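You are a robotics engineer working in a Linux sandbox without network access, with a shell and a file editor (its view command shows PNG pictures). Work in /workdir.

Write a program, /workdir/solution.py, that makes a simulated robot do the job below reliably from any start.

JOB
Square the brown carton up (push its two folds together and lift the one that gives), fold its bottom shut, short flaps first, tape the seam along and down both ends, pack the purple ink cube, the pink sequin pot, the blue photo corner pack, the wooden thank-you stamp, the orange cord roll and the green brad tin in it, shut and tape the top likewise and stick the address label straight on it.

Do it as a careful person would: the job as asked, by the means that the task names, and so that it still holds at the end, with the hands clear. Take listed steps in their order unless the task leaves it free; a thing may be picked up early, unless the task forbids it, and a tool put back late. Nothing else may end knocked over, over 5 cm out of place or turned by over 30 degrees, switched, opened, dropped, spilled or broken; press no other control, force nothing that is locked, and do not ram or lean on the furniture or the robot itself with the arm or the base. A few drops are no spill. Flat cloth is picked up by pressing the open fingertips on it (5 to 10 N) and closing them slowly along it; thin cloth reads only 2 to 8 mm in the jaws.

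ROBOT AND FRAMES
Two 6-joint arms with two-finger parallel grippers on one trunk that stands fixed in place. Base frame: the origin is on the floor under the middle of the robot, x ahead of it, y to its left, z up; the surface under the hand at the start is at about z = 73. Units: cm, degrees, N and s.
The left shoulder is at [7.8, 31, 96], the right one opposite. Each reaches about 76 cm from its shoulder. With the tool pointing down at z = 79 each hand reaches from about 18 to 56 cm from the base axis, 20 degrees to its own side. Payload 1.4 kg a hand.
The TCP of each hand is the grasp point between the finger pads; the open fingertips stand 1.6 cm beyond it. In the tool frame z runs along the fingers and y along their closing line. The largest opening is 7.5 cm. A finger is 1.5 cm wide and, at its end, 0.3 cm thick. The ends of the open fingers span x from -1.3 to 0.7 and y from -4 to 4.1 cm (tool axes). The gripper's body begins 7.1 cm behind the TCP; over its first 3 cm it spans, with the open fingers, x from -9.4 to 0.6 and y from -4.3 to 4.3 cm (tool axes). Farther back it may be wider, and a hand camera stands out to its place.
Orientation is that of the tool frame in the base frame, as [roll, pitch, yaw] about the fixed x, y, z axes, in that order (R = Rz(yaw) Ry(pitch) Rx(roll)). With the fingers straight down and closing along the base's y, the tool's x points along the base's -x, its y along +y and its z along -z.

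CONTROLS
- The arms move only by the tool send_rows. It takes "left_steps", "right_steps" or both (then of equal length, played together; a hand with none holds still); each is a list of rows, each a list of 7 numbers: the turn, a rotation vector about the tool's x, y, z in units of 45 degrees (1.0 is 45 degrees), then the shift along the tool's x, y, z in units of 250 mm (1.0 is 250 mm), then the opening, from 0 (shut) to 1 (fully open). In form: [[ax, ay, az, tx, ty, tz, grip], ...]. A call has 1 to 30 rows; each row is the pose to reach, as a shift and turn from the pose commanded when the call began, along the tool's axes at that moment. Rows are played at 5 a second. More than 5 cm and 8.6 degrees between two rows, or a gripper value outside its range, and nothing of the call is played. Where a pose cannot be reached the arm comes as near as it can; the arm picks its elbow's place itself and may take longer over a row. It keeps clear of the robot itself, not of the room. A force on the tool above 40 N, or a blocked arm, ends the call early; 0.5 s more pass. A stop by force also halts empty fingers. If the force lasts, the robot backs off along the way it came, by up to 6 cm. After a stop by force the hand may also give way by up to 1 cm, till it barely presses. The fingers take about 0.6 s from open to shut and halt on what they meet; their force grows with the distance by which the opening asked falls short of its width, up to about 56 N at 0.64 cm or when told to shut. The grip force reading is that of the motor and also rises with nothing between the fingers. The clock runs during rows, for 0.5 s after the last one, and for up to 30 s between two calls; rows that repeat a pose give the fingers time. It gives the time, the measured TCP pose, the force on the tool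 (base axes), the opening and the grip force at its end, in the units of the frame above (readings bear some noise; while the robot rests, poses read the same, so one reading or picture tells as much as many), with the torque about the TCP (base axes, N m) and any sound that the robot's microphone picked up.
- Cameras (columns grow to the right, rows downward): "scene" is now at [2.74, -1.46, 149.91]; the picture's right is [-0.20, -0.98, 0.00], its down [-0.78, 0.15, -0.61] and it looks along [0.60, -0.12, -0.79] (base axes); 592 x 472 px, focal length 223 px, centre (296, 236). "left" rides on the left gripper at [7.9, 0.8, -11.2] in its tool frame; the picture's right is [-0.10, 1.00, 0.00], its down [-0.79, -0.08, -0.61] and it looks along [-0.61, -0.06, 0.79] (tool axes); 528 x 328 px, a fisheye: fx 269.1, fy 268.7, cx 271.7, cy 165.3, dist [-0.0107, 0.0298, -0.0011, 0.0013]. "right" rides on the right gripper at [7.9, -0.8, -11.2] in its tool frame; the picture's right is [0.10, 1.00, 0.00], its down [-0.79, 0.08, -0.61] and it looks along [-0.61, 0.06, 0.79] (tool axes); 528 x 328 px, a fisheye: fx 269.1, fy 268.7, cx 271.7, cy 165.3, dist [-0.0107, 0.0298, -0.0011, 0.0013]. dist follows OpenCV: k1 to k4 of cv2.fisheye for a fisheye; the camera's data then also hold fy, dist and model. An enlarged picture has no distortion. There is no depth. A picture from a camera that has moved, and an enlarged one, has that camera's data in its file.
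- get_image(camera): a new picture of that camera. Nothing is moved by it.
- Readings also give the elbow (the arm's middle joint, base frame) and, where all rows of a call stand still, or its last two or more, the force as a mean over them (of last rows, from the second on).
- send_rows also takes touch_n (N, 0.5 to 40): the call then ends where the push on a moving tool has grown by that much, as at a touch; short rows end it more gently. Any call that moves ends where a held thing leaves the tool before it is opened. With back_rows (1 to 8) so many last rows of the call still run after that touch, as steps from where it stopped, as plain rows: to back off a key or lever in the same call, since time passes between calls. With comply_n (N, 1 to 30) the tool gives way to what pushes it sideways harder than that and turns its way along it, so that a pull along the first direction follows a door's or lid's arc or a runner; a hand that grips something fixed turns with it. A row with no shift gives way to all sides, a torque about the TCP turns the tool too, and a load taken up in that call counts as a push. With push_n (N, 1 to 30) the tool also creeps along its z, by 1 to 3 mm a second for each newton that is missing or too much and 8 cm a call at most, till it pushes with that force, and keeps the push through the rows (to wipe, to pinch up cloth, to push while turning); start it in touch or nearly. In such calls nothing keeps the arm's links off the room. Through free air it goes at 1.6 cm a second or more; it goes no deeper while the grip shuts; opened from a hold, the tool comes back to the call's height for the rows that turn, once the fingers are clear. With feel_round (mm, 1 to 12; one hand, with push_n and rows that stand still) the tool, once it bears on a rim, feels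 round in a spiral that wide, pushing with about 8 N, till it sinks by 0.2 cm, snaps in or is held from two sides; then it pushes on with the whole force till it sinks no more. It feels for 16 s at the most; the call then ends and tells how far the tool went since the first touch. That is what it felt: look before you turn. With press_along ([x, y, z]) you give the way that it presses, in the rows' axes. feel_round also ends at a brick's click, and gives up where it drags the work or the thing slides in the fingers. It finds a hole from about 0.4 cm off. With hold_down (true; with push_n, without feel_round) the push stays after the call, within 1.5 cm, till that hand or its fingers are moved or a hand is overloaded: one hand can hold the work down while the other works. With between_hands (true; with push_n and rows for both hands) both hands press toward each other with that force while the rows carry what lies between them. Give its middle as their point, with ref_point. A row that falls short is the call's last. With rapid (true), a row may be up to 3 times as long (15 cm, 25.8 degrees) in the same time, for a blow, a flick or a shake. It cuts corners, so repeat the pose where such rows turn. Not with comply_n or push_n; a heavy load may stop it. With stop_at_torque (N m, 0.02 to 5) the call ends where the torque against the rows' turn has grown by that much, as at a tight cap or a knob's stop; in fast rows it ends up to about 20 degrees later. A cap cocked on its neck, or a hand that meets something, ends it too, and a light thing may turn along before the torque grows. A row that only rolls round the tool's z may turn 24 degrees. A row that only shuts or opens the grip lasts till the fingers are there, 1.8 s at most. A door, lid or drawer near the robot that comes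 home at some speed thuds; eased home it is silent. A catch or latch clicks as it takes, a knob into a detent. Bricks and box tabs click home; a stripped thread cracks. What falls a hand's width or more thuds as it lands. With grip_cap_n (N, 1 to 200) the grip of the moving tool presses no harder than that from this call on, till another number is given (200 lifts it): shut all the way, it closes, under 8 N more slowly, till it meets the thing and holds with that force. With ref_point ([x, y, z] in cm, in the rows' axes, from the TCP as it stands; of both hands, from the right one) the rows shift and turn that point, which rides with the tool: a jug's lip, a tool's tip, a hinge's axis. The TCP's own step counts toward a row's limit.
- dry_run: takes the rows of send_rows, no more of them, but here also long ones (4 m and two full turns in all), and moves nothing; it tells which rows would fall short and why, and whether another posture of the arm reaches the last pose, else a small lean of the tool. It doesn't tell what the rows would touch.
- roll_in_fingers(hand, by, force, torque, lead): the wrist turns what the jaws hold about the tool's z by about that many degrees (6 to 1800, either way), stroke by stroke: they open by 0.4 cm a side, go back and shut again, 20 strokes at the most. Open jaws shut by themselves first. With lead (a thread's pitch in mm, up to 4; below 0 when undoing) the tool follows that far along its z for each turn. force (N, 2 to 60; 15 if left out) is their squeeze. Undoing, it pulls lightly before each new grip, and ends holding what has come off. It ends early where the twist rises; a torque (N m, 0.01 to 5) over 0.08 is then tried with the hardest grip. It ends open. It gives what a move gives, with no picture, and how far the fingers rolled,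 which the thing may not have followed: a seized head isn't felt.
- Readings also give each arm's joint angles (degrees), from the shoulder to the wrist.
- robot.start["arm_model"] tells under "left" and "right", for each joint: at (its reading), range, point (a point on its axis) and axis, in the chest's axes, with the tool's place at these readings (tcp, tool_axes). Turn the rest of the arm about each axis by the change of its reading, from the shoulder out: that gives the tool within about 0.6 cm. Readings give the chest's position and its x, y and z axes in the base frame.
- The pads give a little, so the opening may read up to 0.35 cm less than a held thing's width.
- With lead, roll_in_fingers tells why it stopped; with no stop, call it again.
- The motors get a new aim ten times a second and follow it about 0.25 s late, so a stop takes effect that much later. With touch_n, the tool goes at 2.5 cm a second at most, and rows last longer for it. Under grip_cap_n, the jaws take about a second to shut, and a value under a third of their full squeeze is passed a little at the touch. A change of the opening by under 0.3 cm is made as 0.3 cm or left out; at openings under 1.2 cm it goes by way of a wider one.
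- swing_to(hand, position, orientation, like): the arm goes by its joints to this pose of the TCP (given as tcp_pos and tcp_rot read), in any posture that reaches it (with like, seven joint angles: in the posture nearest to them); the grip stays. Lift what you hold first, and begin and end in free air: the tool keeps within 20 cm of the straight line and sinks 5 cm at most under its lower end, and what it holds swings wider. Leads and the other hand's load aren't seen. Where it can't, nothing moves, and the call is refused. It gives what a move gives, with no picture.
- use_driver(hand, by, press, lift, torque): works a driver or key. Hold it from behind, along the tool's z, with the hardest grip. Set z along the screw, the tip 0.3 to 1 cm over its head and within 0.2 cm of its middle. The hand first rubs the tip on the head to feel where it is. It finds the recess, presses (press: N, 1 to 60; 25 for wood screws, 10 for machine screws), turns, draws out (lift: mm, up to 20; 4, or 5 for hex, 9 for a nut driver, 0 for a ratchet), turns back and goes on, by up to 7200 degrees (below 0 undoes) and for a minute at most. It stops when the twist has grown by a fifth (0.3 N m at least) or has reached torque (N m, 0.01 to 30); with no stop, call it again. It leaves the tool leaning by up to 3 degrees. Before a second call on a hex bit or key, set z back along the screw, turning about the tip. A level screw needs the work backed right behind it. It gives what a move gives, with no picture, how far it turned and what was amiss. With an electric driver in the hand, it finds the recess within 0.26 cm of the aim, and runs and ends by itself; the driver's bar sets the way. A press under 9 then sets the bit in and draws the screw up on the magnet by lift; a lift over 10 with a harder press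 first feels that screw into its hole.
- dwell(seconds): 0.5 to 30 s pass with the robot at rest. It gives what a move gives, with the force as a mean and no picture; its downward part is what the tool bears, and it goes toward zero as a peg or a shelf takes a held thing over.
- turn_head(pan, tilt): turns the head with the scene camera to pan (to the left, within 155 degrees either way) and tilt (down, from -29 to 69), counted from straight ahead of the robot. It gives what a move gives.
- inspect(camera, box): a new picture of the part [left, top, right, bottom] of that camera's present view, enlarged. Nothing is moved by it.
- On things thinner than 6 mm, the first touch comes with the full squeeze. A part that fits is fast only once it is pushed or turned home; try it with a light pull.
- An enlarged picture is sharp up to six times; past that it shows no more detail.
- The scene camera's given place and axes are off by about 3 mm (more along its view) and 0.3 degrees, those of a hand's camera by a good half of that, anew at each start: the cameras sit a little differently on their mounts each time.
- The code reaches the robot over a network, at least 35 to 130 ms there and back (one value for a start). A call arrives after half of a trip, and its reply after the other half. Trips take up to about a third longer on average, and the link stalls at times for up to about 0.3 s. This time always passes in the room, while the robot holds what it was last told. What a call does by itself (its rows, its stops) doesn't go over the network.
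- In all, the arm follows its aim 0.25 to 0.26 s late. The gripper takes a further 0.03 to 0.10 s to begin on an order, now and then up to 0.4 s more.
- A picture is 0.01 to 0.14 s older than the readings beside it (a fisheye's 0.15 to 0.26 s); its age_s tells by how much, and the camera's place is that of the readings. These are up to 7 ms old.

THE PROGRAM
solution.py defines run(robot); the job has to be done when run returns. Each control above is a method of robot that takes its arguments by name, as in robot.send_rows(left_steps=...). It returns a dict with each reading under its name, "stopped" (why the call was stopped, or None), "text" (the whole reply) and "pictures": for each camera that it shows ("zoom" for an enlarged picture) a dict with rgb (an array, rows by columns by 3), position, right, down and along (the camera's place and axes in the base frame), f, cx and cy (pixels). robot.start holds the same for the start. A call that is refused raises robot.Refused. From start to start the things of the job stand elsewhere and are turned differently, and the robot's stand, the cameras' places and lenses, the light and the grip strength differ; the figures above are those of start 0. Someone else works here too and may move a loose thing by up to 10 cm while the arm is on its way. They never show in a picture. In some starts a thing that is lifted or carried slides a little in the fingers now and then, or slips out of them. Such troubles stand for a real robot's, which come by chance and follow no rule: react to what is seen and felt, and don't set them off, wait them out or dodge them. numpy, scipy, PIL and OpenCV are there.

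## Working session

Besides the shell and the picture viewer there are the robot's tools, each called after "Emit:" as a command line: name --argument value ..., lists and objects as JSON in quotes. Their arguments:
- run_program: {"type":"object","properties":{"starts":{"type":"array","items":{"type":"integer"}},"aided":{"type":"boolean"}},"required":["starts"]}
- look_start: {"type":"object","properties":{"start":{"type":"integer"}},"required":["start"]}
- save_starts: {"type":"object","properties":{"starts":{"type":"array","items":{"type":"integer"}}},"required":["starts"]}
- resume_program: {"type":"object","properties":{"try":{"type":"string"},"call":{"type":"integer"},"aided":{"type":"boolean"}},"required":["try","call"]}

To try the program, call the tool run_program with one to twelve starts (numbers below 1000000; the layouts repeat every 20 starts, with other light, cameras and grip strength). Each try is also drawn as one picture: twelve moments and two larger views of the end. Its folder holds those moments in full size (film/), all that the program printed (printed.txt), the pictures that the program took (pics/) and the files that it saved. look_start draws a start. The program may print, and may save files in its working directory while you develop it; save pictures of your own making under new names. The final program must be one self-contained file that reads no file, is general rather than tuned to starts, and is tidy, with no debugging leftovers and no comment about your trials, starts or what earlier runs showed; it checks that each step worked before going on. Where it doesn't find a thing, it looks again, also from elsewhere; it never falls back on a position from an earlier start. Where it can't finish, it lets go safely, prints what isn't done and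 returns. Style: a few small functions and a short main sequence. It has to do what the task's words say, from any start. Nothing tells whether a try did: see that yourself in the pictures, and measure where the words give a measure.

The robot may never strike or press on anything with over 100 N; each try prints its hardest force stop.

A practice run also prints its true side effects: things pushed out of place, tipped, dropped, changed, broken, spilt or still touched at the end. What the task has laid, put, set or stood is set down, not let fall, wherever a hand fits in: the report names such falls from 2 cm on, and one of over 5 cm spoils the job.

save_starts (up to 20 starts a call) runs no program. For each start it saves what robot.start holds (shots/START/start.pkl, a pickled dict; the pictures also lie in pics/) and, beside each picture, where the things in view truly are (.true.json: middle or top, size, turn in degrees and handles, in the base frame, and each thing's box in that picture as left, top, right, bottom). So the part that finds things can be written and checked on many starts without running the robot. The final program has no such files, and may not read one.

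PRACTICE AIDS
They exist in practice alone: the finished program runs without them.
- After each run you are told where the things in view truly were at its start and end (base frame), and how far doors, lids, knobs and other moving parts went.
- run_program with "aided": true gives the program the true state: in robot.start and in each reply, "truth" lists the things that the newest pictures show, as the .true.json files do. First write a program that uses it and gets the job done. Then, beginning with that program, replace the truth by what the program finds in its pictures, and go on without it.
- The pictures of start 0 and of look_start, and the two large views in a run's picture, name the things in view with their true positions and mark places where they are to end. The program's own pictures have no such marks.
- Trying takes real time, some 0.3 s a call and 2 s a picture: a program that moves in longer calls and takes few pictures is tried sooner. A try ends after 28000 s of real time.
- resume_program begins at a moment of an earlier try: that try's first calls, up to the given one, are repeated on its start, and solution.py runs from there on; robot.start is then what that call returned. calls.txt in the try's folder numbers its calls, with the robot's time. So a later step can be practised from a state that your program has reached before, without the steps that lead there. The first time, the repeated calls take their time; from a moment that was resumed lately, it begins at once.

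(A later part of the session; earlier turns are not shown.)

```bash
cd /workdir && cat core.py
```

```text
import collections
import itertools

import cv2
import numpy as np
from scipy import ndimage, optimize
from scipy.spatial.transform import Rotation

X, Y, Z = np.eye(3)
TABLE = 73.0
HANDS = ("left", "right")
SIDE = {"left": 1, "right": -1}


class Failed(Exception):
    """A step of the job did not work."""


# ---------------------------------------------------------------- geometry

def vec(*values):
    return np.array(values, float)


def unit(v):
    return v / np.linalg.norm(v, axis=-1, keepdims=True)


def rot(axis, degrees):
    return Rotation.from_rotvec(np.multiply.outer(np.radians(degrees), axis)).as_matrix()


def turn_between(a, b):
    return np.degrees(Rotation.from_matrix(a.T @ b).magnitude())


def sin(degrees):
    return np.sin(np.radians(degrees))


def cos(degrees):
    return np.cos(np.radians(degrees))


def heading(v):
    return np.degrees(np.arctan2(v[..., 1], v[..., 0]))


def wrap(degrees, period=360):
    return (degrees + period / 2) % period - period / 2


DOWN = rot(Y, 180)


def tool(yaw=0, lean=0, pitch=0, roll=0):
    """Fingers down, rolled, their tips pitched ahead and leant to the left, all turned by yaw."""
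    return rot(Z, yaw) @ rot(X, lean) @ rot(Y, -pitch) @ DOWN @ rot(Z, roll)


# ---------------------------------------------------------------- the arms' model

LIMITS = vec((-148, 173), (-88, 118), (2, 175), (-88, 88), (2, 178), (-118, 118))
STIFFNESS = vec(250, 250, 250, 12.5, 12.5, 10)
UPPER_ARM, FOREARM, WRIST_LINK, WRIST = 26.4, 25.224, 7.4, vec(-4.4, 0, -16.63)
PARK = {"left": vec(-10, -35, 120, 75, 90, 0), "right": vec(-65, -20, 110, 70, 90, 0)}


def forward(hand, q):
    """Tool position and axes, and points along the arm, for arrays of joint angles."""
    s = -SIDE[hand]
    q1, q2, q3, q4, q5, q6 = np.moveaxis(np.asarray(q, float)[..., None], -2, 0)
    out, across = cos(q1) * X + sin(s * q1) * Y, cos(q1) * Y - sin(s * q1) * X

    def rising(angle):
        return cos(angle) * out + sin(angle) * Z

    shoulder = vec(6, -30 * s, 96) + 2 * out
    elbow = shoulder + UPPER_ARM * rising(90 - q2)
    joint = elbow + FOREARM * rising(103.76 - q2 - q3)
    link, up = rising(90 - q2 - q3 - q4), rising(180 - q2 - q3 - q4)
    wrist = joint + WRIST_LINK * link
    z = sin(q5) * link + s * cos(q5) * across
    x = np.cross(up, z) * sin(s * q6) - up * cos(q6)
    axes = np.stack([x, np.cross(z, x), z], -1)
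    back = elbow + 5 * rising(180 - q2 - q3)
    arm = [wrist, wrist + 5.5 * up, joint, (joint + wrist + 5 * up) / 2, (elbow + back) / 2]
    arm += [joint + (back - joint) * t for t in (.25, .5, .75)]
    return wrist - axes @ WRIST, axes, np.stack(arm, -2)


def inverse(hand, p, axes):
    """Joint angles for arrays of tool poses, and the degrees left to the nearest limit."""
    s = -SIDE[hand]
    w = p + axes @ WRIST - vec(6, -30 * s, 96)
    out = unit(w * (1, 1, 0))
    x, y, z = np.moveaxis(axes, -1, 0)
    pitch = np.degrees(np.arctan2(-z[..., 2], (z * out).sum(-1)))
    up = sin(pitch)[..., None] * out + cos(pitch)[..., None] * Z
    r = (w * out).sum(-1) - 2 - WRIST_LINK * cos(pitch)
    h = w[..., 2] + WRIST_LINK * sin(pitch)
    d = np.hypot(r, h)
    bend = np.arccos(np.clip((d * d + UPPER_ARM ** 2 - FOREARM ** 2) / (2 * d * UPPER_ARM), -1, 1))
    q2 = 90 - np.degrees(np.arctan2(h, r) + bend)
    q3 = 103.76 - q2 - np.degrees(np.arctan2(h - UPPER_ARM * cos(q2), r - UPPER_ARM * sin(q2)))
    q5 = np.degrees(np.arccos(np.clip(s * (z * np.cross(Z, out)).sum(-1), -1, 1)))
    q6 = np.degrees(np.arctan2(s * (y * up).sum(-1), -(x * up).sum(-1)))
    q = np.stack([s * heading(w), q2, q3, wrap(pitch - q2 - q3 + 90), q5, q6], -1)
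    margin = np.minimum(q - LIMITS[:, 0], LIMITS[:, 1] - q).min(-1)
    return q, np.minimum(margin, (51.2 - d) * 10)


def braced(hand, p, axes, *loads):
    """The pose to command so that the soft arm stays at (p, axes) while it exerts (force, tool point) loads."""
    q = inverse(hand, p, axes)[0]
    places, frames, _ = forward(hand, q + np.degrees(1e-4) * np.eye(6))
    torque = sum((places + frames @ at - p - axes @ at) @ force for force, at in loads) * 100
    return forward(hand, np.clip(q + np.degrees(torque / STIFFNESS), LIMITS[:, 0] + .5, LIMITS[:, 1] - .5))[:2]


def balls(hand, q, grip, extra=()):
    """The arm and the hand, without the fingertips, as balls: their middles and radii."""
    p, axes, arm = forward(hand, q)
    parts = [(-4.4, 0, -10, 3.1), (-4.4, 0, -13, 3.1), (-8.2, 0, -9.3, 1.7), (8, 0, -11.7, 2), (3.5, 0, -11.7, 1)]
    parts += [(x, y, -7, 1.3) for x in (-8.4, -4.4, -.6) for y in (-3.1, 0, 3.1)]
    for s, (x, z, radius) in itertools.product((1, -1), ((-8.3, -5.8, 1.3), (-.7, -5.8, 1.3), (-4.6, -3.6, .9), (-.4, -3.3, .9))):
        parts.append((x, s * (grip * 3.75 + radius), z, radius))
    parts = np.array(parts + list(extra))
    middles = p[..., None, :] + np.einsum("...ij,kj->...ki", axes, parts[:, :3])
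    return np.concatenate([middles, arm], -2), np.concatenate([parts[:, 3], (3.3, 4.2, 4.5, 4, 6, 4, 4.2, 4.5)])


def block(middle, half, axes=np.eye(3), rounding=0.0):
    return np.asarray(middle, float), np.asarray(half, float), axes, rounding


BODY = [block((0, 0, 83.5), (17.2, 45, 5)), block((0, 0, 120), (0, 0, 40), rounding=3.5),
        block((6, 30, 92), (0, 0, 5), rounding=6), block((6, -30, 92), (0, 0, 5), rounding=6)]


def arm_blocks(hand, poses, extra=(), spare=3.0):
    """The room that an arm claims from the other one in these poses."""
    return [block(middle, (0, 0, 0), rounding=radius + spare) for pose in poses
            for middle, radius in zip(*balls(hand, inverse(hand, *pose)[0], .4, extra))]


def clearance(middles, radii, blocks):
    """The least gap between the balls and the blocks."""
    points, gap = np.array(middles.reshape(-1, 3).T, np.float32, order="C"), np.inf
    for middle, half, axes, rounding in blocks:
        d = np.abs(np.float32(axes.T) @ points - np.float32(middle @ axes)[:, None]) - np.float32(half)[:, None]
        gap = np.minimum(gap, np.sqrt((np.maximum(d, 0) ** 2).sum(0)) + np.minimum(d.max(0), 0) - np.float32(rounding))
    return (gap.reshape(middles.shape[:-1]) - radii).min(-1)


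def hardship(hand, paths, grip, blocks, extra=(), room=1.5):
    """For each list of poses, how near it comes to the joints' limits or to the blocks: 0 if not at all."""
    q, margin = inverse(hand, *(np.array([[pose[i] for pose in path] for path in paths]) for i in (0, 1)))
    margin, gap = margin.min(-1), clearance(*balls(hand, q, grip, extra), blocks).min(-1)
    LAST["margin"], LAST["gap"] = margin, gap
    return (np.maximum(0, 15 - margin) * 2 + np.maximum(0, 4 - margin) * 50
            + np.maximum(0, room - gap) * 30 + np.maximum(0, .4 - gap) * 200)


def easiest(hand, options, poses, grip, blocks, cost=lambda *option: 0, extra=(), room=1.5):
    """Of all combinations of options, the one whose poses(...) keep best within reach and clear of the blocks."""
    options = list(itertools.product(*options))
    scores = hardship(hand, [poses(*option) for option in options], grip, blocks, extra, room)
    best = int(np.argmin(scores + [cost(*option) for option in options]))
    note("easiest", hand, options[best], "margin", LAST["margin"][best].round(), "gap", LAST["gap"][best].round(1))
    return options[best]


def free_way(hand, start, goal, grip, blocks, extra, seed):
    """Joint angles from start to goal, by way of the posture that keeps the way short and clear."""
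    extra = list(extra) + [(-.3, s * grip * 3.75, .6, 1.2) for s in (1, -1)]
    random = np.random.default_rng(seed)
    vias = start + (goal - start) * random.uniform(.1, .9, (240, 1))
    vias += random.normal(size=(240, 6)) * (25, 30, 30, 25, 15, 15) * np.linspace(0, 1.3, 240)[:, None]
    vias = np.clip(vias, LIMITS[:, 0] + (0, 30, 25, 3, 10, 3), LIMITS[:, 1] - (0, 0, 20, 3, 10, 3))[:, None]
    t = np.linspace(0, 1, 13)[1:, None]
    ways = np.concatenate([start + (vias - start) * t, vias + (goal - vias) * t], 1)
    middles, radii = balls(hand, ways, grip, extra)
    length = np.linalg.norm(np.diff(middles[..., [0, -9], :], axis=1), axis=-1).sum((1, 2))
    lack = np.maximum(0, 4 - clearance(middles, radii, blocks))
    cramped = np.maximum(0, 24 - np.linalg.norm(middles[..., -8, :2] - (6, 30 * SIDE[hand]), axis=-1)).max(1)
    cramped += np.maximum(0, 3 - inverse(hand, *forward(hand, ways)[:2])[1]).max(1)
    best = int(np.argmin(length / 2 + (lack ** 2).sum(1) * 3 + lack.max(1) * 30 + cramped * 10))
    if lack[best].max() > 3: note("TIGHT way", hand, 4 - lack[best].max(), lack[best].argmax())
    return ways[best]


# ---------------------------------------------------------------- moving

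class Arms:
    """The robot, with the pose and the grip that each hand was last told."""

    def __init__(self, robot):
        self.robot, self.reading = robot, robot.start
        self.aim = {hand: self.pose(hand) for hand in HANDS}
        self.grip = {hand: min(1.0, self.opening(hand) / 7.5) for hand in HANDS}
        self.load = dict.fromkeys(HANDS, ())

    def call(self, name, **arguments):
        reply = getattr(self.robot, name)(**arguments)
        if "left_tcp_pos" in reply:
            self.reading = reply
        return reply

    def pose(self, hand):
        axes = Rotation.from_euler("xyz", self.reading[hand + "_tcp_rot"], degrees=True).as_matrix()
        return np.array(self.reading[hand + "_tcp_pos"], float), axes

    def point(self, hand, at):
        p, axes = self.pose(hand)
        return p + axes @ at

    def force(self, hand):
        return np.array(self.reading[hand + "_contact_force"], float)

    def opening(self, hand):
        return self.reading[hand + "_opening"]

    def heard(self, sound):
        return any(line.startswith("heard") and sound in line for line in self.reading["text"].splitlines())

    def play(self, paths, step=3.0, turn=7.0, **options):
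        """Take the hands together through their lists of poses (position, axes[, grip]); False if stopped."""
        count = max(len(path) for path in paths.values())
        rows = {hand: [(*self.aim[hand], self.grip[hand])] for hand in paths}
        for i in range(count):
            legs = {hand: (rows[hand][-1], path[min(i, len(path) - 1)]) for hand, path in paths.items()}
            parts = max(max(np.linalg.norm(b[0] - a[0]) / step, turn_between(a[1], b[1]) / turn) for a, b in legs.values())
            parts = max(1, int(np.ceil(parts)))
            for hand, (a, b) in legs.items():
                swing = Rotation.from_matrix(a[1].T @ b[1]).as_rotvec()
                for t in np.arange(1, parts + 1) / parts:
                    axes = a[1] @ Rotation.from_rotvec(swing * t).as_matrix()
                    rows[hand].append((a[0] + (b[0] - a[0]) * t, axes, b[2] if len(b) > 2 else a[2]))
        check_rows(rows)
        for first in range(1, len(next(iter(rows.values()))), 30):
            steps = {}
            for hand in paths:
                (p0, axes0), chunk = self.aim[hand], rows[hand][first:first + 30]
                steps[hand + "_steps"] = [
                    [*(Rotation.from_matrix(axes0.T @ axes).as_rotvec(degrees=True) / 45).tolist(),
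                     *(axes0.T @ (p - p0) / 25).tolist(), float(grip)] for p, axes, grip in chunk]
                self.aim[hand], self.grip[hand] = chunk[-1][:2], chunk[-1][2]
            reply = self.call("send_rows", **steps, **options)
            if reply["stopped"] or "out of reach" in reply["text"]:
                note("STOPPED", reply["stopped"] or re.findall(".*out of reach.*", reply["text"]))
                before, self.aim = self.aim, {hand: self.pose(hand) for hand in HANDS}
                for hand in set(HANDS) - set(paths):
                    if np.linalg.norm(before[hand][0] - self.aim[hand][0]) > 1:
                        self.play({hand: [before[hand]]}, 1)
                return False
        return True

    def shift(self, step=3.0, **shifts):
        return self.play({hand: [(self.aim[hand][0] + by, self.aim[hand][1])] for hand, by in shifts.items()}, step)

    def jaws(self, **grips):
        return self.play({hand: [(*self.aim[hand], grip)] * 3 for hand, grip in grips.items()})

    def travel(self, hand, goal, grip, blocks):
        """Bring a hand through free air, round the blocks and the other arm, to its goal pose."""
        other, = set(HANDS) - {hand}
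        blocks = blocks + arm_blocks(other, [self.pose(other)], self.load[other])
        for seed in range(3):
            ends = inverse(hand, *self.aim[hand])[0], inverse(hand, *goal)[0]
            way = free_way(hand, *ends, max(grip, self.grip[hand]), blocks, self.load[hand], seed)
            if self.play({hand: [(*pose, grip) for pose in zip(*forward(hand, way)[:2])]}, 4.5, 8.0):
                return
        raise Failed("an arm does not get through")

    def settle(self, goals, tolerance=.12):
        """Correct the commands for sag and friction until the hands read as at their goals (position, axes)."""
        for _ in range(3):
            errors = {hand: goal[0] - self.pose(hand)[0] for hand, goal in goals.items()}
            errors = {hand: error for hand, error in errors.items() if np.linalg.norm(error) > tolerance}
            if errors:
                self.shift(**{hand: np.clip(error * .8, -1, 1) for hand, error in errors.items()})

    def track(self, goals, at, offsets):
        """Move to the goals plus the offsets, and add to these what the tools' points `at` still fall short."""
        moved = self.play({hand: [(p + offsets[hand], axes)] for hand, (p, axes) in goals.items()}, 1.5)
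        for hand, (p, axes) in goals.items():
            offsets[hand] = offsets[hand] + np.clip(.8 * (p + axes @ at[hand] - self.point(hand, at[hand])), -.8, .8)
        return moved

    def touch_down(self, hand, reach=3.0):
        """Lower the hand until it no longer follows; the height that it then reads."""
        for _ in range(int(reach / .4)):
            before = self.pose(hand)[0][2]
            self.shift(**{hand: -.4 * Z})
            height = self.pose(hand)[0][2]
            if self.force(hand)[2] > 3.5 and before - height < .22 and height > self.aim[hand][0][2] + .1:
                return height
        raise Failed("a hand did not find the surface under it")
```

```bash
cd /workdir && cat cam.py see.py
```

```text
from core import *


# ---------------------------------------------------------------- cameras

def project(picture, points):
    """Pixels (column, row) of points in the base frame, in a picture without distortion."""
    d = points - picture["position"]
    across = np.stack([d @ picture["right"], d @ picture["down"]], -1)
    return vec(picture["cx"], picture["cy"]) + picture["f"] * across / (d @ picture["along"])[..., None]


def at_height(picture, pixels, z):
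    """The points at height z that these pixels show."""
    across = (pixels - vec(picture["cx"], picture["cy"])) / picture["f"]
    rays = across @ np.array([picture["right"], picture["down"]]) + picture["along"]
    return picture["position"] + rays * (z - picture["position"][2]) / rays[..., 2:]


def corners(middle, half, axes=np.eye(3)):
    return middle + (np.array(list(itertools.product((-1, 1), repeat=3))) * half) @ axes.T


class Eye:
    """The head camera, aimed at the table."""

    def __init__(self, arms):
        self.arms = arms
        arms.call("turn_head", pan=-15, tilt=55)
        self.whole = arms.call("get_image", camera="scene")["pictures"]["scene"]

    def look(self, points):
        """An enlarged picture that holds these points."""
        size = vec(*self.whole["rgb"].shape[1::-1])
        pixels = project(self.whole, points)
        low, high = pixels.min(0), pixels.max(0)
        half = size * np.clip(((high - low) / size).max(), 1 / 6, 1) / 2
        middle = np.clip((low + high) / 2, half, size - half)
        box = np.concatenate([middle - half, middle + half]).round().astype(int).tolist()
        return self.arms.call("inspect", camera="scene", box=box)["pictures"]["zoom"]
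from cam import *


# ---------------------------------------------------------------- finding things

HUB, ROLLER, ROLLER_RADIUS = vec(3.7, .85, 5.3), vec(14.1, -5, 2.85), 1.25


def shades(picture):
    """Images of log brightness, warmth (red over blue) and greenness."""
    red, green, blue = np.log(cv2.GaussianBlur(picture["rgb"].astype(np.float32), (0, 0), .8) + 4).transpose(2, 0, 1)
    return green, red - blue, green - (red + blue) / 2


def sample(image, pixels):
    return ndimage.map_coordinates(image, np.moveaxis(pixels[..., ::-1], -1, 0), order=1, mode="nearest")


def search(score, guess, spread, first=4000, rounds=12):
    """The parameters near guess with the best score(parameters, coarseness), and that score."""
    random = np.random.default_rng(0)
    tried = guess + random.uniform(-1, 1, (first, len(guess))) * spread
    for coarseness in np.geomspace(1, .15, rounds):
        scores = score(tried, coarseness)
        best = tried[np.argsort(-scores)[:20]]
        width = np.minimum(best.std(0), np.asarray(spread) * .2) + np.asarray(spread) * .01 * coarseness
        others = best[random.integers(0, 20, 300) * random.integers(0, 2, 300)]
        tried = np.concatenate([best, others + random.normal(size=others.shape) * width * random.random((300, 1)) * 2])
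    return best[0], score(best[:1], .5)[0]


def contrast(picture, image, points, outward):
    """How clearly the image is higher inside an outline than outside, on average over the outline's points."""
    inner, outer = (sample(image, project(picture, points + s * outward)) for s in (-1, 1))
    return np.tanh(inner - outer).mean(-1)


def ring(first=0, last=345, count=24):
    return rot(Z, np.linspace(first, last, count)) @ X


def find_rectangle(picture, image, z, half, guess, spread, sides=(0, 1, 2, 3), band=1.6, first=12000):
    """(x, y, yaw) of a level rectangle that is higher in the image than its surroundings by 1, and how well it fits."""
    outward = np.repeat(vec(-X, Y, X, -Y)[list(sides)], 12, 0)
    outline = (outward + np.cross(Z, outward) * np.tile(np.linspace(-.9, .9, 12), len(sides))[:, None]) * (*half, 0)

    def score(poses, coarseness):
        places, turns = np.column_stack([poses[:, :2], np.full(len(poses), z)])[:, None], rot(Z, -poses[:, 2])
        return contrast(picture, image, places + outline @ turns, band * coarseness * outward @ turns)

    return search(score, guess, spread, first)


def blobs(mask, least):
    """The pixels (column, row) of each connected part of the mask, the largest first."""
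    labels, count = ndimage.label(ndimage.binary_opening(mask))
    sizes = np.bincount(labels.ravel(), minlength=2)[1:]
    return [np.argwhere(labels == i + 1)[:, ::-1].astype(float) for i in np.argsort(-sizes) if sizes[i] >= least]


def find_gun(picture):
    """Origin and axes of the tape gun on the table, from its teal hub and handle."""
    _, warmth, greenness = shades(picture)
    scale = picture["f"] / np.linalg.norm(at_height(picture, vec(296, 236), TABLE) - picture["position"])
    parts = blobs((warmth < -.55) & (greenness > .12), 6 * scale ** 2)
    for handle, hub in itertools.permutations(parts[:5], 2):
        outlines = [cv2.convexHull(at_height(picture, part, z)[:, :2].astype(np.float32))
                    for part, z in ((handle, TABLE + 3.0), (hub, TABLE + 5.4))]
        (middle, size, _), (centre, width, _) = (cv2.minAreaRect(outline) for outline in outlines)
        span = vec(*centre, 0) - vec(*middle, 0)
        if max(size) > 12 and 5 < min(width) <= max(width) < 9 and 11 < np.linalg.norm(span) < 15:
            axes = rot(Z, heading(span) - 11.4)
            return vec(*centre, TABLE) - axes @ vec(3.7, .85, 0), axes
    raise Failed("the tape gun is not in view")


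def find_held_gun(picture, origin, axes):
    """Origin and axes of the gun in the hand, which are near these, from the outlines of its hub, tape and roller."""
    light, warmth, _ = shades(picture)
    rim = unit(np.cross((origin + axes @ ROLLER - picture["position"]) @ axes, Z))
    rim, span = rim * np.sign(rim[0]), np.linspace(vec(10.5, -.65, 2.85), vec(13, -5.55, 2.85), 10)
    outlines = [(warmth / .6, HUB + 3.85 * ring(), -ring()), (-light / .5, ROLLER + 2.45 * Z + 1.2 * ring(), ring()),
                (warmth / .5, span + 2.42 * Z, Z[None]), (warmth / .5, span - 2.42 * Z, -Z[None]),
                (warmth / .5, ROLLER + 1.27 * rim + np.linspace(-2, 2, 10)[:, None] * Z, rim[None])]

    def moved(changes):
        return origin + changes[..., :3], Rotation.from_rotvec(changes[..., 3:], degrees=True).as_matrix() @ axes

    def score(changes, coarseness):
        origins, turned = moved(changes)
        turned = turned.transpose(0, 2, 1)
        fits = [contrast(picture, image, origins[:, None] + points @ turned, outward @ turned * coarseness)
                for image, points, outward in outlines]
        return (2 * fits[0] + sum(fits[1:])) / 6 - ((changes / (1.5, 1.5, 1.5, 4, 4, 4)) ** 2).sum(1) * .004

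    change, fit = search(score, np.zeros(6), (2.5, 2.5, 2.5, 5, 5, 5), 12000, 24)
    note("held gun", change, fit * 100)
    if fit < .45:
        raise Failed("the tape gun is not seen in the hand")
    return moved(change)


def find_label(picture, guess, spread):
    """Middle and axes of the label on its feeder; x runs along the label, away from its free end."""
    (x, y, yaw), fit = find_rectangle(picture, shades(picture)[0] / .6, TABLE + 7.5, (5.7, 3.8), guess, spread, band=.9)
    if fit < .55:
        raise Failed("the label is not in view")
    return vec(x, y, TABLE + 7.5), rot(Z, yaw)


class Room:
    """The table and the things round the carton."""

    def __init__(self, picture):
        light, warmth, _ = shades(picture)
        grid = np.stack(np.meshgrid(np.arange(15, 60, .25), np.arange(-70, 30), [TABLE], indexing="ij"), -1)[:, :, 0]
        profile = np.median(sample(light, project(picture, grid)), 1)
        self.edge = 16.3 + np.argmax(profile[4:] - profile[:-4]) / 4
        usual = np.percentile(sample(warmth, project(picture, grid[grid[:, 0, 0] > self.edge])), 40)
        self.gun = find_gun(picture)
        self.label = find_label(picture, vec(self.edge + 28, 12, 0), (14, 18, 35))
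        (x, y, yaw), _ = find_rectangle(picture, -light / .6, TABLE + .8, (7.9, 11.6), vec(self.edge + 13, 16, 0), (12, 18, 90), first=24000)
        self.tray = block((x, y, TABLE), (7.9, 11.6, 1), rot(Z, yaw))
        coolness = np.maximum(usual + .03 - warmth, 0) / .12
        (x, y, yaw), _ = find_rectangle(picture, coolness, TABLE, (2, 21), vec(self.edge + 42, -18, 0), (12, 22, 30), (0, 0, 0, 1, 3), 1.2)
        self.card = block(vec(x, y, TABLE + 14) + rot(Z, yaw) @ vec(5, 0, 0), (5, 23, 15), rot(Z, yaw) @ rot(Y, 8))
        self.flat = find_rectangle(picture, warmth / .15, TABLE + .9, (12.6, 18.4), vec(self.edge + 18, -24, 0), (14, 18, 45))
        self.packed = False

    def blocks(self):
        """What the arms have to keep clear of, but for the carton."""
        (label, along), (tray, half, across, _) = self.label, self.tray
        things = [block((self.edge + 50, 0, TABLE - 10), (51, 100, 10)), *BODY,
                  block((80, 66, 100), (50, 20, 50)), self.card,
                  block(label + along @ vec(2.6, 0, -3.8), (5.9, 6, 3.8), along), block(label, (5.7, 3.8, .1), along),
                  self.tray, block(tray, (6.1, 10, 1 if self.packed else 3.4), across)]
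        if self.gun:
            origin, axes = self.gun
            things += [block(origin + axes @ vec(3.7, .85, 2.7), (5, 2.1, 2.8), axes @ rot(Z, a)) for a in (0, 45, 90, 135)]
            things += [block(origin + axes @ vec(-8.9, -1.7, 2.9), (6.5, 1.2, 1.7), axes),
                       block(origin + axes @ vec(12, -2.5, 2.8), (4.5, 1.5, 2.8), axes @ rot(Z, -55))]
        return things
```

```bash
cd /workdir && cat box.py job.py
```

```text
from see import *


# ---------------------------------------------------------------- the carton

LONG, WIDE, HIGH, FLAP, CARD = 22.0, 15.0, 10.1, 7.5, .35
FLAT, LYING, BOTTOM_UP, LYING_TAPED, UPRIGHT = range(5)
OPEN, HALF_SHUT, SHUT = (0, 0, 0, 0), (0, 0, 90, 90), (90, 90, 90, 90)


class Carton:
    """The carton on the table: x runs away from the robot, y along its long walls, z up from the table."""

    def __init__(self, x, y, yaw, stance, flaps=OPEN, skew=0.0):
        self.foot, self.yaw, self.axes = vec(x, y, TABLE), yaw, rot(Z, yaw)
        self.stance, self.flaps, self.skew, self.shut = stance, vec(*flaps), skew, min(flaps) > 60
        self.rim = HIGH + FLAP * (stance == BOTTOM_UP)
        self.top = self.rim + .3

    def folded(self, flaps):
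        return Carton(*self.foot[:2], self.yaw, self.stance, flaps, self.skew)

    def at(self, x, y, z):
        return self.foot + self.axes @ vec(x, y, z)

    def box(self, low, high):
        low, high = vec(*low), vec(*high)
        return block(self.at(*(low + high) / 2), (high - low) / 2, self.axes)

    def blocks(self):
        """The room that the carton takes."""
        if self.stance == FLAT:
            return [self.box((-12.6, -26, 0), (12.6, 11, 1.2))]
        if self.stance in (LYING, LYING_TAPED):
            return [self.box((-12.6, -11.4, 0), (12.6 if self.stance == LYING else 5.4, 11.4, 15.7))]
        return [self.box((-7.9, -11.4, 0), (7.9, 11.4, self.top if self.shut else self.top + FLAP))]


def panels(stance, shapes):
    """Corners of the four walls and their flaps, hinge first, for rows of (x, y, yaw, skew, four flap angles)."""
    outward, reach = vec(-X, X, Y, -Y), vec(WIDE, WIDE, LONG, LONG)[:, None] / 2 + CARD
    along = np.cross(Z, outward) * (reach[::-1] - .2)
    low = FLAP if stance in (LYING, BOTTOM_UP) else .2
    rim = np.broadcast_to(outward * reach + (low + HIGH) * Z, (len(shapes), 4, 3))
    flaps = FLAP * (cos(shapes[:, 4:, None]) * Z - sin(shapes[:, 4:, None]) * outward)
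    quads = np.concatenate([np.stack([rim - along, rim + along, rim + along + way, rim - along + way], 2)
                            for way in (-(low + HIGH) * Z, flaps)], 1)
    quads[..., 1] += quads[..., 0] * sin(shapes[:, 3, None, None])
    if stance in (LYING, LYING_TAPED):
        quads = (quads - (low + HIGH / 2) * Z) @ rot(Y, 90) + (WIDE / 2 + CARD) * Z
    return quads @ rot(Z, -shapes[:, 2])[:, None] + (shapes[:, :3] * (1, 1, 0) + TABLE * Z)[:, None, None]


def in_sight(eye, points, quads):
    """Which points are hidden from the eye by none of the quadrangles."""
    sides = np.stack(np.broadcast_arrays((quads[:, 1] - quads[:, 0]), quads[:, 3] - quads[:, 0], unit(points - eye)[:, None]), -1)
    u, v, depth = np.moveaxis((np.linalg.pinv(sides) @ (points[:, None] - quads[:, 0])[..., None])[..., 0], -1, 0)
    return ~((np.abs(u - .5) < .51) & (np.abs(v - .5) < .51) & (depth > .7)).any(1)


def find_carton(picture, guess, reach=12):
    """The squared carton near the guess, with its flap angles, and how well its edges fit the picture."""
    light, warmth, _ = shades(picture)
    eye, shape = picture["position"], vec(*guess.foot[:2], guess.yaw, 0, *guess.flaps)
    edges = [(panel, side, (side + 1) % 4, t) for panel in range(8) for side in range(4)
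             if side or panel > 3 and guess.flaps[panel - 4] > 45
             for t in np.linspace(.12, .88, 4 if side % 2 else 9 - panel % 4 // 2 * 3)]

    def outline(shapes, chosen):
        quads, (panel, first, last) = panels(guess.stance, shapes), chosen[:, :3].T.astype(int)
        ways = quads[:, panel, last] - quads[:, panel, first]
        return quads[:, panel, first] + ways * chosen[:, 3:], ways

    for band, spread, count in ((1.6, (reach, reach, 3 * reach, 0, 0, 0, 0, 0), 3000), (.9, (1, 1, 4, 8, 20, 20, 20, 20), 1000)):
        chosen = np.array(edges)
        chosen = chosen[in_sight(eye, outline(shape[None], chosen)[0][0], panels(guess.stance, shape[None])[0])]

        def score(shapes, coarseness):
            points, ways = outline(shapes, chosen)
            across = unit(np.cross(ways, points - eye)) * band * coarseness
            pixels = [project(picture, points + s * across) for s in (-1, 1)]
            steps = [(sample(image, pixels[0]) - sample(image, pixels[1])) / size for image, size in ((light, .5), (warmth, .15))]
            return np.tanh(np.hypot(*steps)).mean(1) - np.abs(shapes[:, 3:] - (0, *guess.flaps)).sum(1) * 3e-4

        shape, fit = search(score, shape, spread, count, 16)
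    return Carton(*shape[:3], guess.stance, shape[4:], shape[3]), fit


# ---------------------------------------------------------------- what all steps share

class Job:
    """The arms, the head camera and what is known of the table."""

    def __init__(self, robot):
        self.arms = Arms(robot)
        for hand in HANDS:
            self.arms.travel(hand, forward(hand, PARK[hand])[:2], 1, [block((50, 0, TABLE - 10), (100, 100, 20))])
        self.eye = Eye(self.arms)
        self.room = Room(self.eye.look(corners(vec(48, -15, TABLE), (32, 55, 0))))
        (x, y, yaw), _ = self.room.flat
        self.carton = Carton(*(vec(x, y, 0) + WIDE / 2 * rot(Z, yaw) @ Y)[:2], yaw, FLAT)

    def locate(self, guess, reach=12):
        """Find the squared carton near where it is thought to be."""
        picture = self.eye.look(corners(guess.at(0, 0, 11), (11 + reach / 2, 13 + reach / 2, 13)))
        self.carton, fit = find_carton(picture, guess, reach)
        seen(self, picture, guess, fit)
        return self.carton

    def locate_gun(self):
        self.room.gun = find_gun(self.eye.look(corners(self.room.gun[0] + 3 * Z, (24, 22, 3))))
        return self.room.gun

    def blocks(self):
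        return self.room.blocks() + self.carton.blocks()

    def travel(self, hand, goal, grip, also=()):
        self.arms.travel(hand, goal, grip, self.blocks() + list(also))

    def park(self, *hands):
        for hand in hands or HANDS:
            goal = forward(hand, PARK[hand])[:2]
            if np.linalg.norm(self.arms.aim[hand][0] - goal[0]) > 1:
                self.travel(hand, goal, self.arms.grip[hand])

    def middle_place(self, stance):
        """Where both hands reach into the carton."""
        return Carton(max(41, self.room.edge + 9), -15.5, 0, stance)

    def taping_place(self, stance):
        """Where the right arm passes the left one with the gun."""
        return Carton(max(42, self.room.edge + 11), -18.5, 37, stance, HALF_SHUT)

    def packing_place(self):
        """Where the right hand fits into the carton either way round."""
        return Carton(max(42, self.room.edge + 10), -25, 7, UPRIGHT)
from box import *


# ---------------------------------------------------------------- squaring the carton up

TIP = vec(-.25, 0, 1.6)
CORNER = vec(.5, 0, 1.6)
PAD = vec(.5, -3.75, 1.6)


def placed(point, axes, at):
    """The tool pose that puts the tool's point `at` on this point."""
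    return point - axes @ at, axes


def fold(angle, inward=0.0):
    """Where the right fold is, from the middle of the lowest wall, when the walls stand at this angle."""
    return vec(0, -LONG / 2 - (WIDE - inward) * cos(angle), CARD + (WIDE - inward) * sin(angle))


def hold_heights(arms, **heights):
    for _ in range(4):
        errors = {hand: height - arms.pose(hand)[0][2] for hand, height in heights.items()}
        if max(map(abs, errors.values())) > .07:
            arms.shift(**{hand: error * Z for hand, error in errors.items()})


def take_folds(job, carton):
    """Stand a fingertip on the table beside each fold of the flat carton."""
    arms, blocks = job.arms, job.room.blocks()

    def left(x, lean, pitch, twist):
        axes = tool(carton.yaw + twist, -lean, pitch)
        return [placed(carton.at(x, y, 0), axes, CORNER) for y in (12.6, 10.3)]

    def right(pitch, twist):
        axes = tool(carton.yaw + twist, 16, pitch)
        return [placed(carton.at(x, 0, 0) + carton.axes @ shift, axes, PAD) for shift in (-27.6 * Y, fold(90), fold(145))]

    x, *rest = easiest("left", ((0, -2, -3.5), (35, 28), (20, 30, 40, 50), (0, -12, 12, 24)), left, 0, blocks,
                       lambda x, lean, pitch, twist: abs(twist) / 3 - x - lean + abs(pitch - 30) / 5, room=2)
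    goals = {"left": (*left(x, *rest)[0], 0)}
    goals["right"] = (*right(*easiest("right", ((20, 30, 40), (0, -12, 12)), right, 1, blocks,
                                      lambda pitch, twist: pitch / 3 + abs(twist)))[0], 1)
    for hand, (p, axes, grip) in goals.items():
        job.travel(hand, (p + 5 * Z, axes), grip)
    arms.play({hand: [(p + 1.3 * Z, axes)] for hand, (p, axes, _) in goals.items()}, 2)
    arms.settle({hand: (p + 1.1 * Z, axes) for hand, (p, axes, _) in goals.items()}, .3)
    return x, {hand: arms.touch_down(hand) for hand in HANDS}


def pop_open(job, carton, floor, level):
    """Push the folds together at the height of their hinges and lift the right one; whether it gave."""
    arms, along = job.arms, carton.axes @ Y
    hold_heights(arms, left=floor["left"] + .25, right=floor["right"] + level)
    arms.shift(.5, left=-1.8 * along, right=.3 * along)
    arms.shift(left=-.5 * Z)

    def lag():
        p, axes = arms.aim["right"]
        return (p + axes @ PAD - arms.point("right", PAD)) @ along

    free = lag()
    for _ in range(10):
        arms.shift(right=.5 * along)
        if lag() - free > .6:
            break
    start, axes = arms.aim["right"]

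    def pushing(angle, by):
        return start + carton.axes @ (fold(angle) - fold(2)) + by * along, axes

    path = [pushing(angle, np.interp(angle, (2, 17, 45), (0, 5, 2.5))) for angle in range(5, 57, 4)]
    for part in (path[:4], path[4:8], path[8:]):
        arms.play({"right": part}, 1.5)
        note(wall_angle(), TRUTH["brown carton inside"]["top"][2], arms.force("right"), arms.point("right", PAD)[2])
    for angle in (60, 66, None):
        span = np.linalg.norm(arms.point("right", PAD) - arms.point("left", CORNER))
        note("span", span, arms.force("right"))
        if span < 34.5:
            return pushing
        if angle:
            path.append(pushing(angle, 2.5))
            arms.play({"right": path[-1:]}, 1.5)
    arms.play({"right": path[::-1] + [pushing(2, -2.5)]}, 1.5)
    return None


def lean_over(job, carton, start, end):
    """With a fingertip bearing on the top of the lying carton, lean its walls from start to end and let them back."""
    arms, step = job.arms, 4.5 * np.sign(end - start)
    axes, lowest = arms.aim["right"][1], arms.point("right", PAD)[2] - WIDE * (sin(start) - sin(end))
    way_back = []
    for angle in np.arange(start, end + 3 * step, step):
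        wall = carton.axes @ vec(0, -cos(angle), sin(angle))
        way_back.insert(0, (arms.aim["right"][0] + wall * (1 + abs(end - angle) / 40), axes))
        easing = np.clip((arms.force("right") @ wall - 7) / 25, -.2, .5)
        arms.shift(right=carton.axes @ (fold(angle + step) - fold(angle)) + easing * wall)
        note("lean", angle + step, wall_angle(), arms.force("right"), arms.point("right", PAD)[2] - lowest)
        if arms.point("right", PAD)[2] < lowest + .35:
            break
    arms.call("dwell", seconds=20)
    state()
    arms.play({"right": way_back + [(way_back[-1][0] + 4 * Z, axes)]}, 1.5)


def square_up(job):
    arms = job.arms
    carton = job.carton
    x, floor = take_folds(job, carton)
    pushing = pop_open(job, carton, floor, .8)
    if not pushing:
        raise Failed("the carton does not open")
    along = carton.axes @ Y
    slide = np.clip(carton.at(0, 11, 0)[1] + 12, 0, 10)
    arms.play({"right": [pushing(66, .8)], "left": [(arms.aim["left"][0] + 2 * Z, arms.aim["left"][1])]}, 1.5)
    note(floor, arms.pose("left")[0], arms.aim["left"][0]); state()
    foot, axes = arms.aim["left"]
    paths = {"left": [], "right": []}
    for t in np.linspace(0, 1, 9)[1:]:
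        p, turned = pushing(66 + 32 * t, .8 - .4 * t)
        paths["right"].append((p - slide * t * along - .3 * t * Z, turned))
        paths["left"].append((foot - slide * t * along + t * Z, axes))
    arms.play(paths)
    show(arms, "98", "right", at=PAD); state()
    for _ in range(4):
        if arms.force("right")[2] < 5:
            arms.shift(right=-.25 * Z)
    show(arms, "press", "right", at=PAD); state()
    arms.shift(left=axes @ vec(0, 0, -8) + 6 * Z)
    job.carton = Carton(*carton.at(0, -slide, 0)[:2], carton.yaw, LYING)
    job.park("left")
    state()
    lean_over(job, carton, 95, 134)
    job.park("right")
    job.locate(job.carton)


# ---------------------------------------------------------------- turning the carton over

HEEL = vec(-1, 0, 1.6)
MIDDLE = {BOTTOM_UP: FLAP + HIGH / 2, LYING_TAPED: CARD + WIDE / 2, UPRIGHT: (CARD + HIGH) / 2}
SQUEEZE = 9.0


def cone(spread, swing):
    """A tool that points to the right, but for a spread toward ahead (swing 0) or down (swing 90)."""
    slant = vec(cos(swing), 0, -sin(swing))
    z, x = sin(spread) * slant - cos(spread) * Y, cos(spread) * slant + sin(spread) * Y
    return np.column_stack([x, np.cross(z, x), z])


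def stand_up(job, goal):
    """Pinch the upper flap of the carton's open end, lift it, and roll the carton onto its other end as goal."""
    arms, carton, blocks = job.arms, job.carton, job.room.blocks()
    height, depth = 1.5 * CARD + WIDE, MIDDLE[goal.stance] + HIGH / 2
    first = carton.at(-HIGH / 2, 0, height)
    rolling = [goal.at(*(rot(Y, tilt) @ vec(-depth, 0, height) - (WIDE / 2 + CARD) * X)) for tilt in (65, 72, 78, 84, 90)]
    top = TABLE + np.hypot(depth, height) + 1.3
    hinges = [first]
    for t, rise in ((.15, .4), (.3, .75), (.5, 1), (.75, 1), (1, .9)):
        hinges.append((first + (rolling[0] - first) * t) * (1, 1, 0) + Z * (first[2] + (top - first[2]) * rise))
    hinges += rolling
    yaws = np.interp(range(11), (0, 5), (carton.yaw, goal.yaw))

    def poses(spread, swing, y):
        swings = np.interp(range(11), (0, 2, 5, 6, 10), (swing, swing + 5, 76, 77, 86))
        path = [placed(hinge + rot(Z, yaw) @ (rot(Y, angle) @ vec(-4.3, y, 0)), rot(Z, yaw) @ cone(spread, angle), TIP)
                for hinge, yaw, angle in zip(hinges, yaws, swings)]
        edge, slant = carton.at(-HIGH / 2 - FLAP, y, height + .7), carton.axes @ rot(Y, swing) @ X
        return [placed(edge + deep * slant, path[0][1], TIP) for deep in (-3, 3.2)] + path

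    path = poses(*easiest("left", ((40, 50, 60, 70), (20, 28, 36), (0, 2.5, 5)), poses, .8, blocks,
                          lambda spread, swing, y: abs(spread - 50) / 5 + swing / 2 + y))
    job.travel("left", path[0], .8)
    arms.settle({"left": path[0]}, .3)
    sag = arms.aim["left"][0] - path[0][0]
    path = [(p + sag, axes) for p, axes in path]
    arms.play({"left": path[1:2]}, 1.5)
    arms.play({"left": [(*path[1], .4), (*path[2], .1), (*path[2], 0), (*path[2], 0)]}, 1)
    note(arms.opening("left")); state()
    for part in (path[3:5], path[5:8], path[8:9], path[9:]):
        arms.play({"left": part}, 1.5, 4)
        note(arms.force("left")); state()
    p, axes = path[-1]
    arms.play({"left": [(p, axes, .5), (p + goal.axes @ vec(-.8, 0, .6), axes, .9),
                        (p + goal.axes @ vec(-1, 1, 1.2), axes, .9), (p + goal.axes @ vec(-.8, 4, 6), axes, .9)]}, 1.5)
    state()
    job.carton = goal
    job.park("left")
    job.locate(goal)


def quarter_turn(job, goal):
    """Take the taped carton between two fingertips, off its middle, so that it swings over as it is lifted."""
    arms, carton, blocks = job.arms, job.carton, job.room.blocks()
    spot = vec(-4.5, 0, -.2) if carton.stance == BOTTOM_UP else vec(-4, 0, -.2)
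    start, end = carton.at(*spot + MIDDLE[carton.stance] * Z), goal.at(*rot(Y, 90) @ spot + MIDDLE[goal.stance] * Z)
    top = TABLE + np.hypot(start[2] - TABLE, end[2] - TABLE) + 1.8
    way = [start, start + 1.5 * Z, start * (1, 1, 0) + (top - 2) * Z]
    way += [(start + (end - 5 * goal.axes @ X - start) * t) * (1, 1, 0) + top * Z for t in (.2, .6, 1)]
    way += [end + goal.axes @ vec(x, 0, z) for x, z in ((-3, top - 2 - end[2]), (-1, 2), (-.4, 1), (0, .4), (0, -.2))]
    frames = rot(Z, np.interp(range(len(way)), (2, 5), (carton.yaw, goal.yaw)))

    def holding(hand, depth, lean, pitch):
        return [placed(p + axes @ Y * SIDE[hand] * (LONG / 2 + CARD - depth), axes @ tool(0, -SIDE[hand] * lean, pitch),
                       CORNER if pitch > 0 else HEEL) for p, axes in zip(way, frames)]

    slants = {hand: easiest(hand, ((45, 55, 65), (-25, -12, 12, 25, 38, 50)), lambda *slant: holding(hand, 0, *slant) + holding(hand, -4, *slant),
                            0, blocks, lambda lean, pitch: abs(pitch) / 3 + abs(lean - 55) / 5) for hand in HANDS}

    def squeeze(depth, i, force):
        arms.play({hand: [braced(hand, *holding(hand, depth, *slants[hand])[i], (-SIDE[hand] * force * frames[i] @ Y, TIP))]
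                   for hand in HANDS}, 1, 3)
        note(round(depth, 1), arms.force("left"), arms.force("right"), *[(arms.point(h, TIP) - way[i]) @ frames[i] for h in HANDS], brief(), *extra(arms.reading))
        return (arms.force("left") - arms.force("right")) @ frames[i] @ Y / 2

    for hand in HANDS:
        job.travel(hand, holding(hand, -4, *slants[hand])[0], 0)
    squeeze(-1.5, 0, 0)
    for depth in np.arange(0, 2.1, .4):
        if squeeze(depth, 0, 2) > 3:
            break
    for i in (0, *range(len(way))):
        push = squeeze(depth, i, SQUEEZE)
        if push < 3 or i > 7 and (arms.force("left") + arms.force("right"))[2] > 7:
            break
        depth += np.clip((SQUEEZE - push) / 15, -.3, .3)
    squeeze(depth, i, 0)
    squeeze(-4, i, 0)
    job.carton = goal
    job.park()
    job.locate(goal)


def slide(job, goal):
    """Pinch the near long flap and slide the carton over the table to the goal."""
    arms = job.arms
    for _ in range(4):
        carton = job.carton
        if np.linalg.norm(carton.foot - goal.foot) < 2 and abs(carton.yaw - goal.yaw) < 5:
            return
        places = [Carton(*(carton.foot + (goal.foot - carton.foot) * t)[:2], carton.yaw + (goal.yaw - carton.yaw) * t, carton.stance)
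                  for t in np.linspace(0, 1, 5)]

        def poses(lean, y):
            return [placed(place.at(-(WIDE + CARD) / 2, y, place.rim + FLAP + z), tool(place.yaw, -lean, 0, 90), TIP)
                    for place, z in zip([carton] + places + [goal], (3, *[-3] * 5, 3))]

        path = poses(*easiest("left", ((20, 30, 40), (0, 3, 6)), poses, .8, job.room.blocks(), lambda lean, y: lean / 5 + y))
        job.travel("left", path[0], .8)
        arms.settle({"left": path[0]}, .3)
        sag = arms.aim["left"][0] - path[0][0]
        path = [(p + sag, axes) for p, axes in path]
        arms.play({"left": path[1:2]}, 1.5)
        arms.play({"left": [(*path[1], grip) for grip in (.5, .3, .15, 0, 0)]})
        arms.play({"left": path[2:-1]}, 1, 3)
        arms.jaws(left=.6)
        arms.play({"left": path[-1:]}, 1.5)
        job.carton = goal
        job.park("left")
        job.locate(goal)
    raise Failed("the carton does not slide into place")


# ---------------------------------------------------------------- shutting an end

def on_flap(hinge, outward, angle, radius):
    """A point on the outer face of a flap that is folded by this angle."""
    return hinge + (CARD * cos(angle) - radius * sin(angle)) * outward + (radius * cos(angle) + CARD * sin(angle)) * Z


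def fold_short_flaps(job):
    """Fold both short flaps in as far as they go and hold them there, so that they spring back to level."""
    arms, carton, blocks = job.arms, job.carton, job.room.blocks()
    rim = carton.rim
    long_flaps = [carton.box((s * 7.7 - .2, -11, 0), (s * 7.7 + .2, 11, rim + FLAP)) for s in (1, -1)]

    def arc(hand, pitch, angles=(-18, 90, 135)):
        outward = SIDE[hand] * carton.axes @ Y
        axes = tool(carton.yaw, -30 * SIDE[hand], pitch, 90 * SIDE[hand])
        return [placed(on_flap(carton.at(0, SIDE[hand] * LONG / 2, rim - CARD), outward, angle, 5.6), axes, TIP) for angle in angles]

    pitch = {hand: easiest(hand, ((0, 4, 8, 12, 16),), lambda pitch: arc(hand, pitch), .6, blocks + long_flaps,
                           lambda pitch: pitch * 2, room=1)[0] for hand in HANDS}
    for hand in HANDS:
        job.travel(hand, arc(hand, pitch[hand], [-35])[0], .6)
    offsets = {hand: np.zeros(3) for hand in HANDS}
    for angle in (-20, -10, 0, 6, 12, 18, 24, 32, 40, 50, 60, 70, 80, 90, 100, 110, 118, 125, 130, 135, 140):
        arms.track({hand: arc(hand, pitch[hand], [angle])[0] for hand in HANDS}, dict.fromkeys(HANDS, TIP), offsets)
        if angle > 85 and angle % 10 == 0 and angle not in range(100, 135): note(angle, arms.force("left"), arms.force("right"), offsets["left"], offsets["right"]); state()
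        if max(np.linalg.norm(arms.force(hand)) for hand in HANDS) > 14:
            if angle < 120:
                raise Failed("the short flaps do not fold")
            break
    arms.call("dwell", seconds=20)
    arms.play({hand: arc(hand, pitch[hand], range(120, 29, -15)) for hand in HANDS}, 2)
    arms.shift(left=3 * Z, right=3 * Z)
    job.park()
    job.locate(carton.folded(HALF_SHUT))


def fold_long_flaps(job):
    """Fold both long flaps down by the fingers' sloping sides, and leave the fingers lying across the seam."""
    arms, carton = job.arms, job.carton

    def pose(hand, angle, axes, above=0):
        across, _, up = axes @ vec(-8.4, 0, -6.8) @ carton.axes
        overhang, slope = np.interp(angle, (0, 30, 64), (3, 2.8, 1.3)), min(heading(vec(abs(across), up)), 90 - angle)
        x = (WIDE + CARD) / 2 - FLAP * sin(angle) + overhang * cos(slope)
        z = carton.top + FLAP * cos(angle) - overhang * sin(slope) + above
        return placed(carton.at(SIDE[hand] * x, SIDE[hand] * 3.5, z), axes, HEEL)

    def right(lean, pitch):
        return [pose("right", angle, tool(carton.yaw, lean, pitch), 3) for angle in (0, 90)]

    axes = {"left": tool(carton.yaw, -48, 0, 180), "right": tool(carton.yaw, *easiest(
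        "right", ((0, 8, 16), range(-8, 13, 4)), right, 0, job.room.blocks(), lambda lean, pitch: 2.5 * pitch - lean))}

    def poses(angle, above=0):
        return {hand: pose(hand, angle, axes[hand], above) for hand in HANDS}

    for hand, goal in poses(0, 3).items():
        job.travel(hand, goal, 0)
    tips, offsets = dict.fromkeys(HANDS, HEEL), dict.fromkeys(HANDS, np.zeros(3))
    arms.track(poses(0, 1.5), tips, offsets)
    for angle in (0, 5, 10, 15, 20, 26, 33, 41, 50, 59, 68, 76, 83, 88, 90):
        arms.track(poses(angle), tips, offsets)
        if max(np.linalg.norm(arms.force(hand)) for hand in HANDS) > 22:
            if angle < 80:
                raise Failed("the long flaps do not fold")
            break
    job.carton = carton.folded(SHUT)
```

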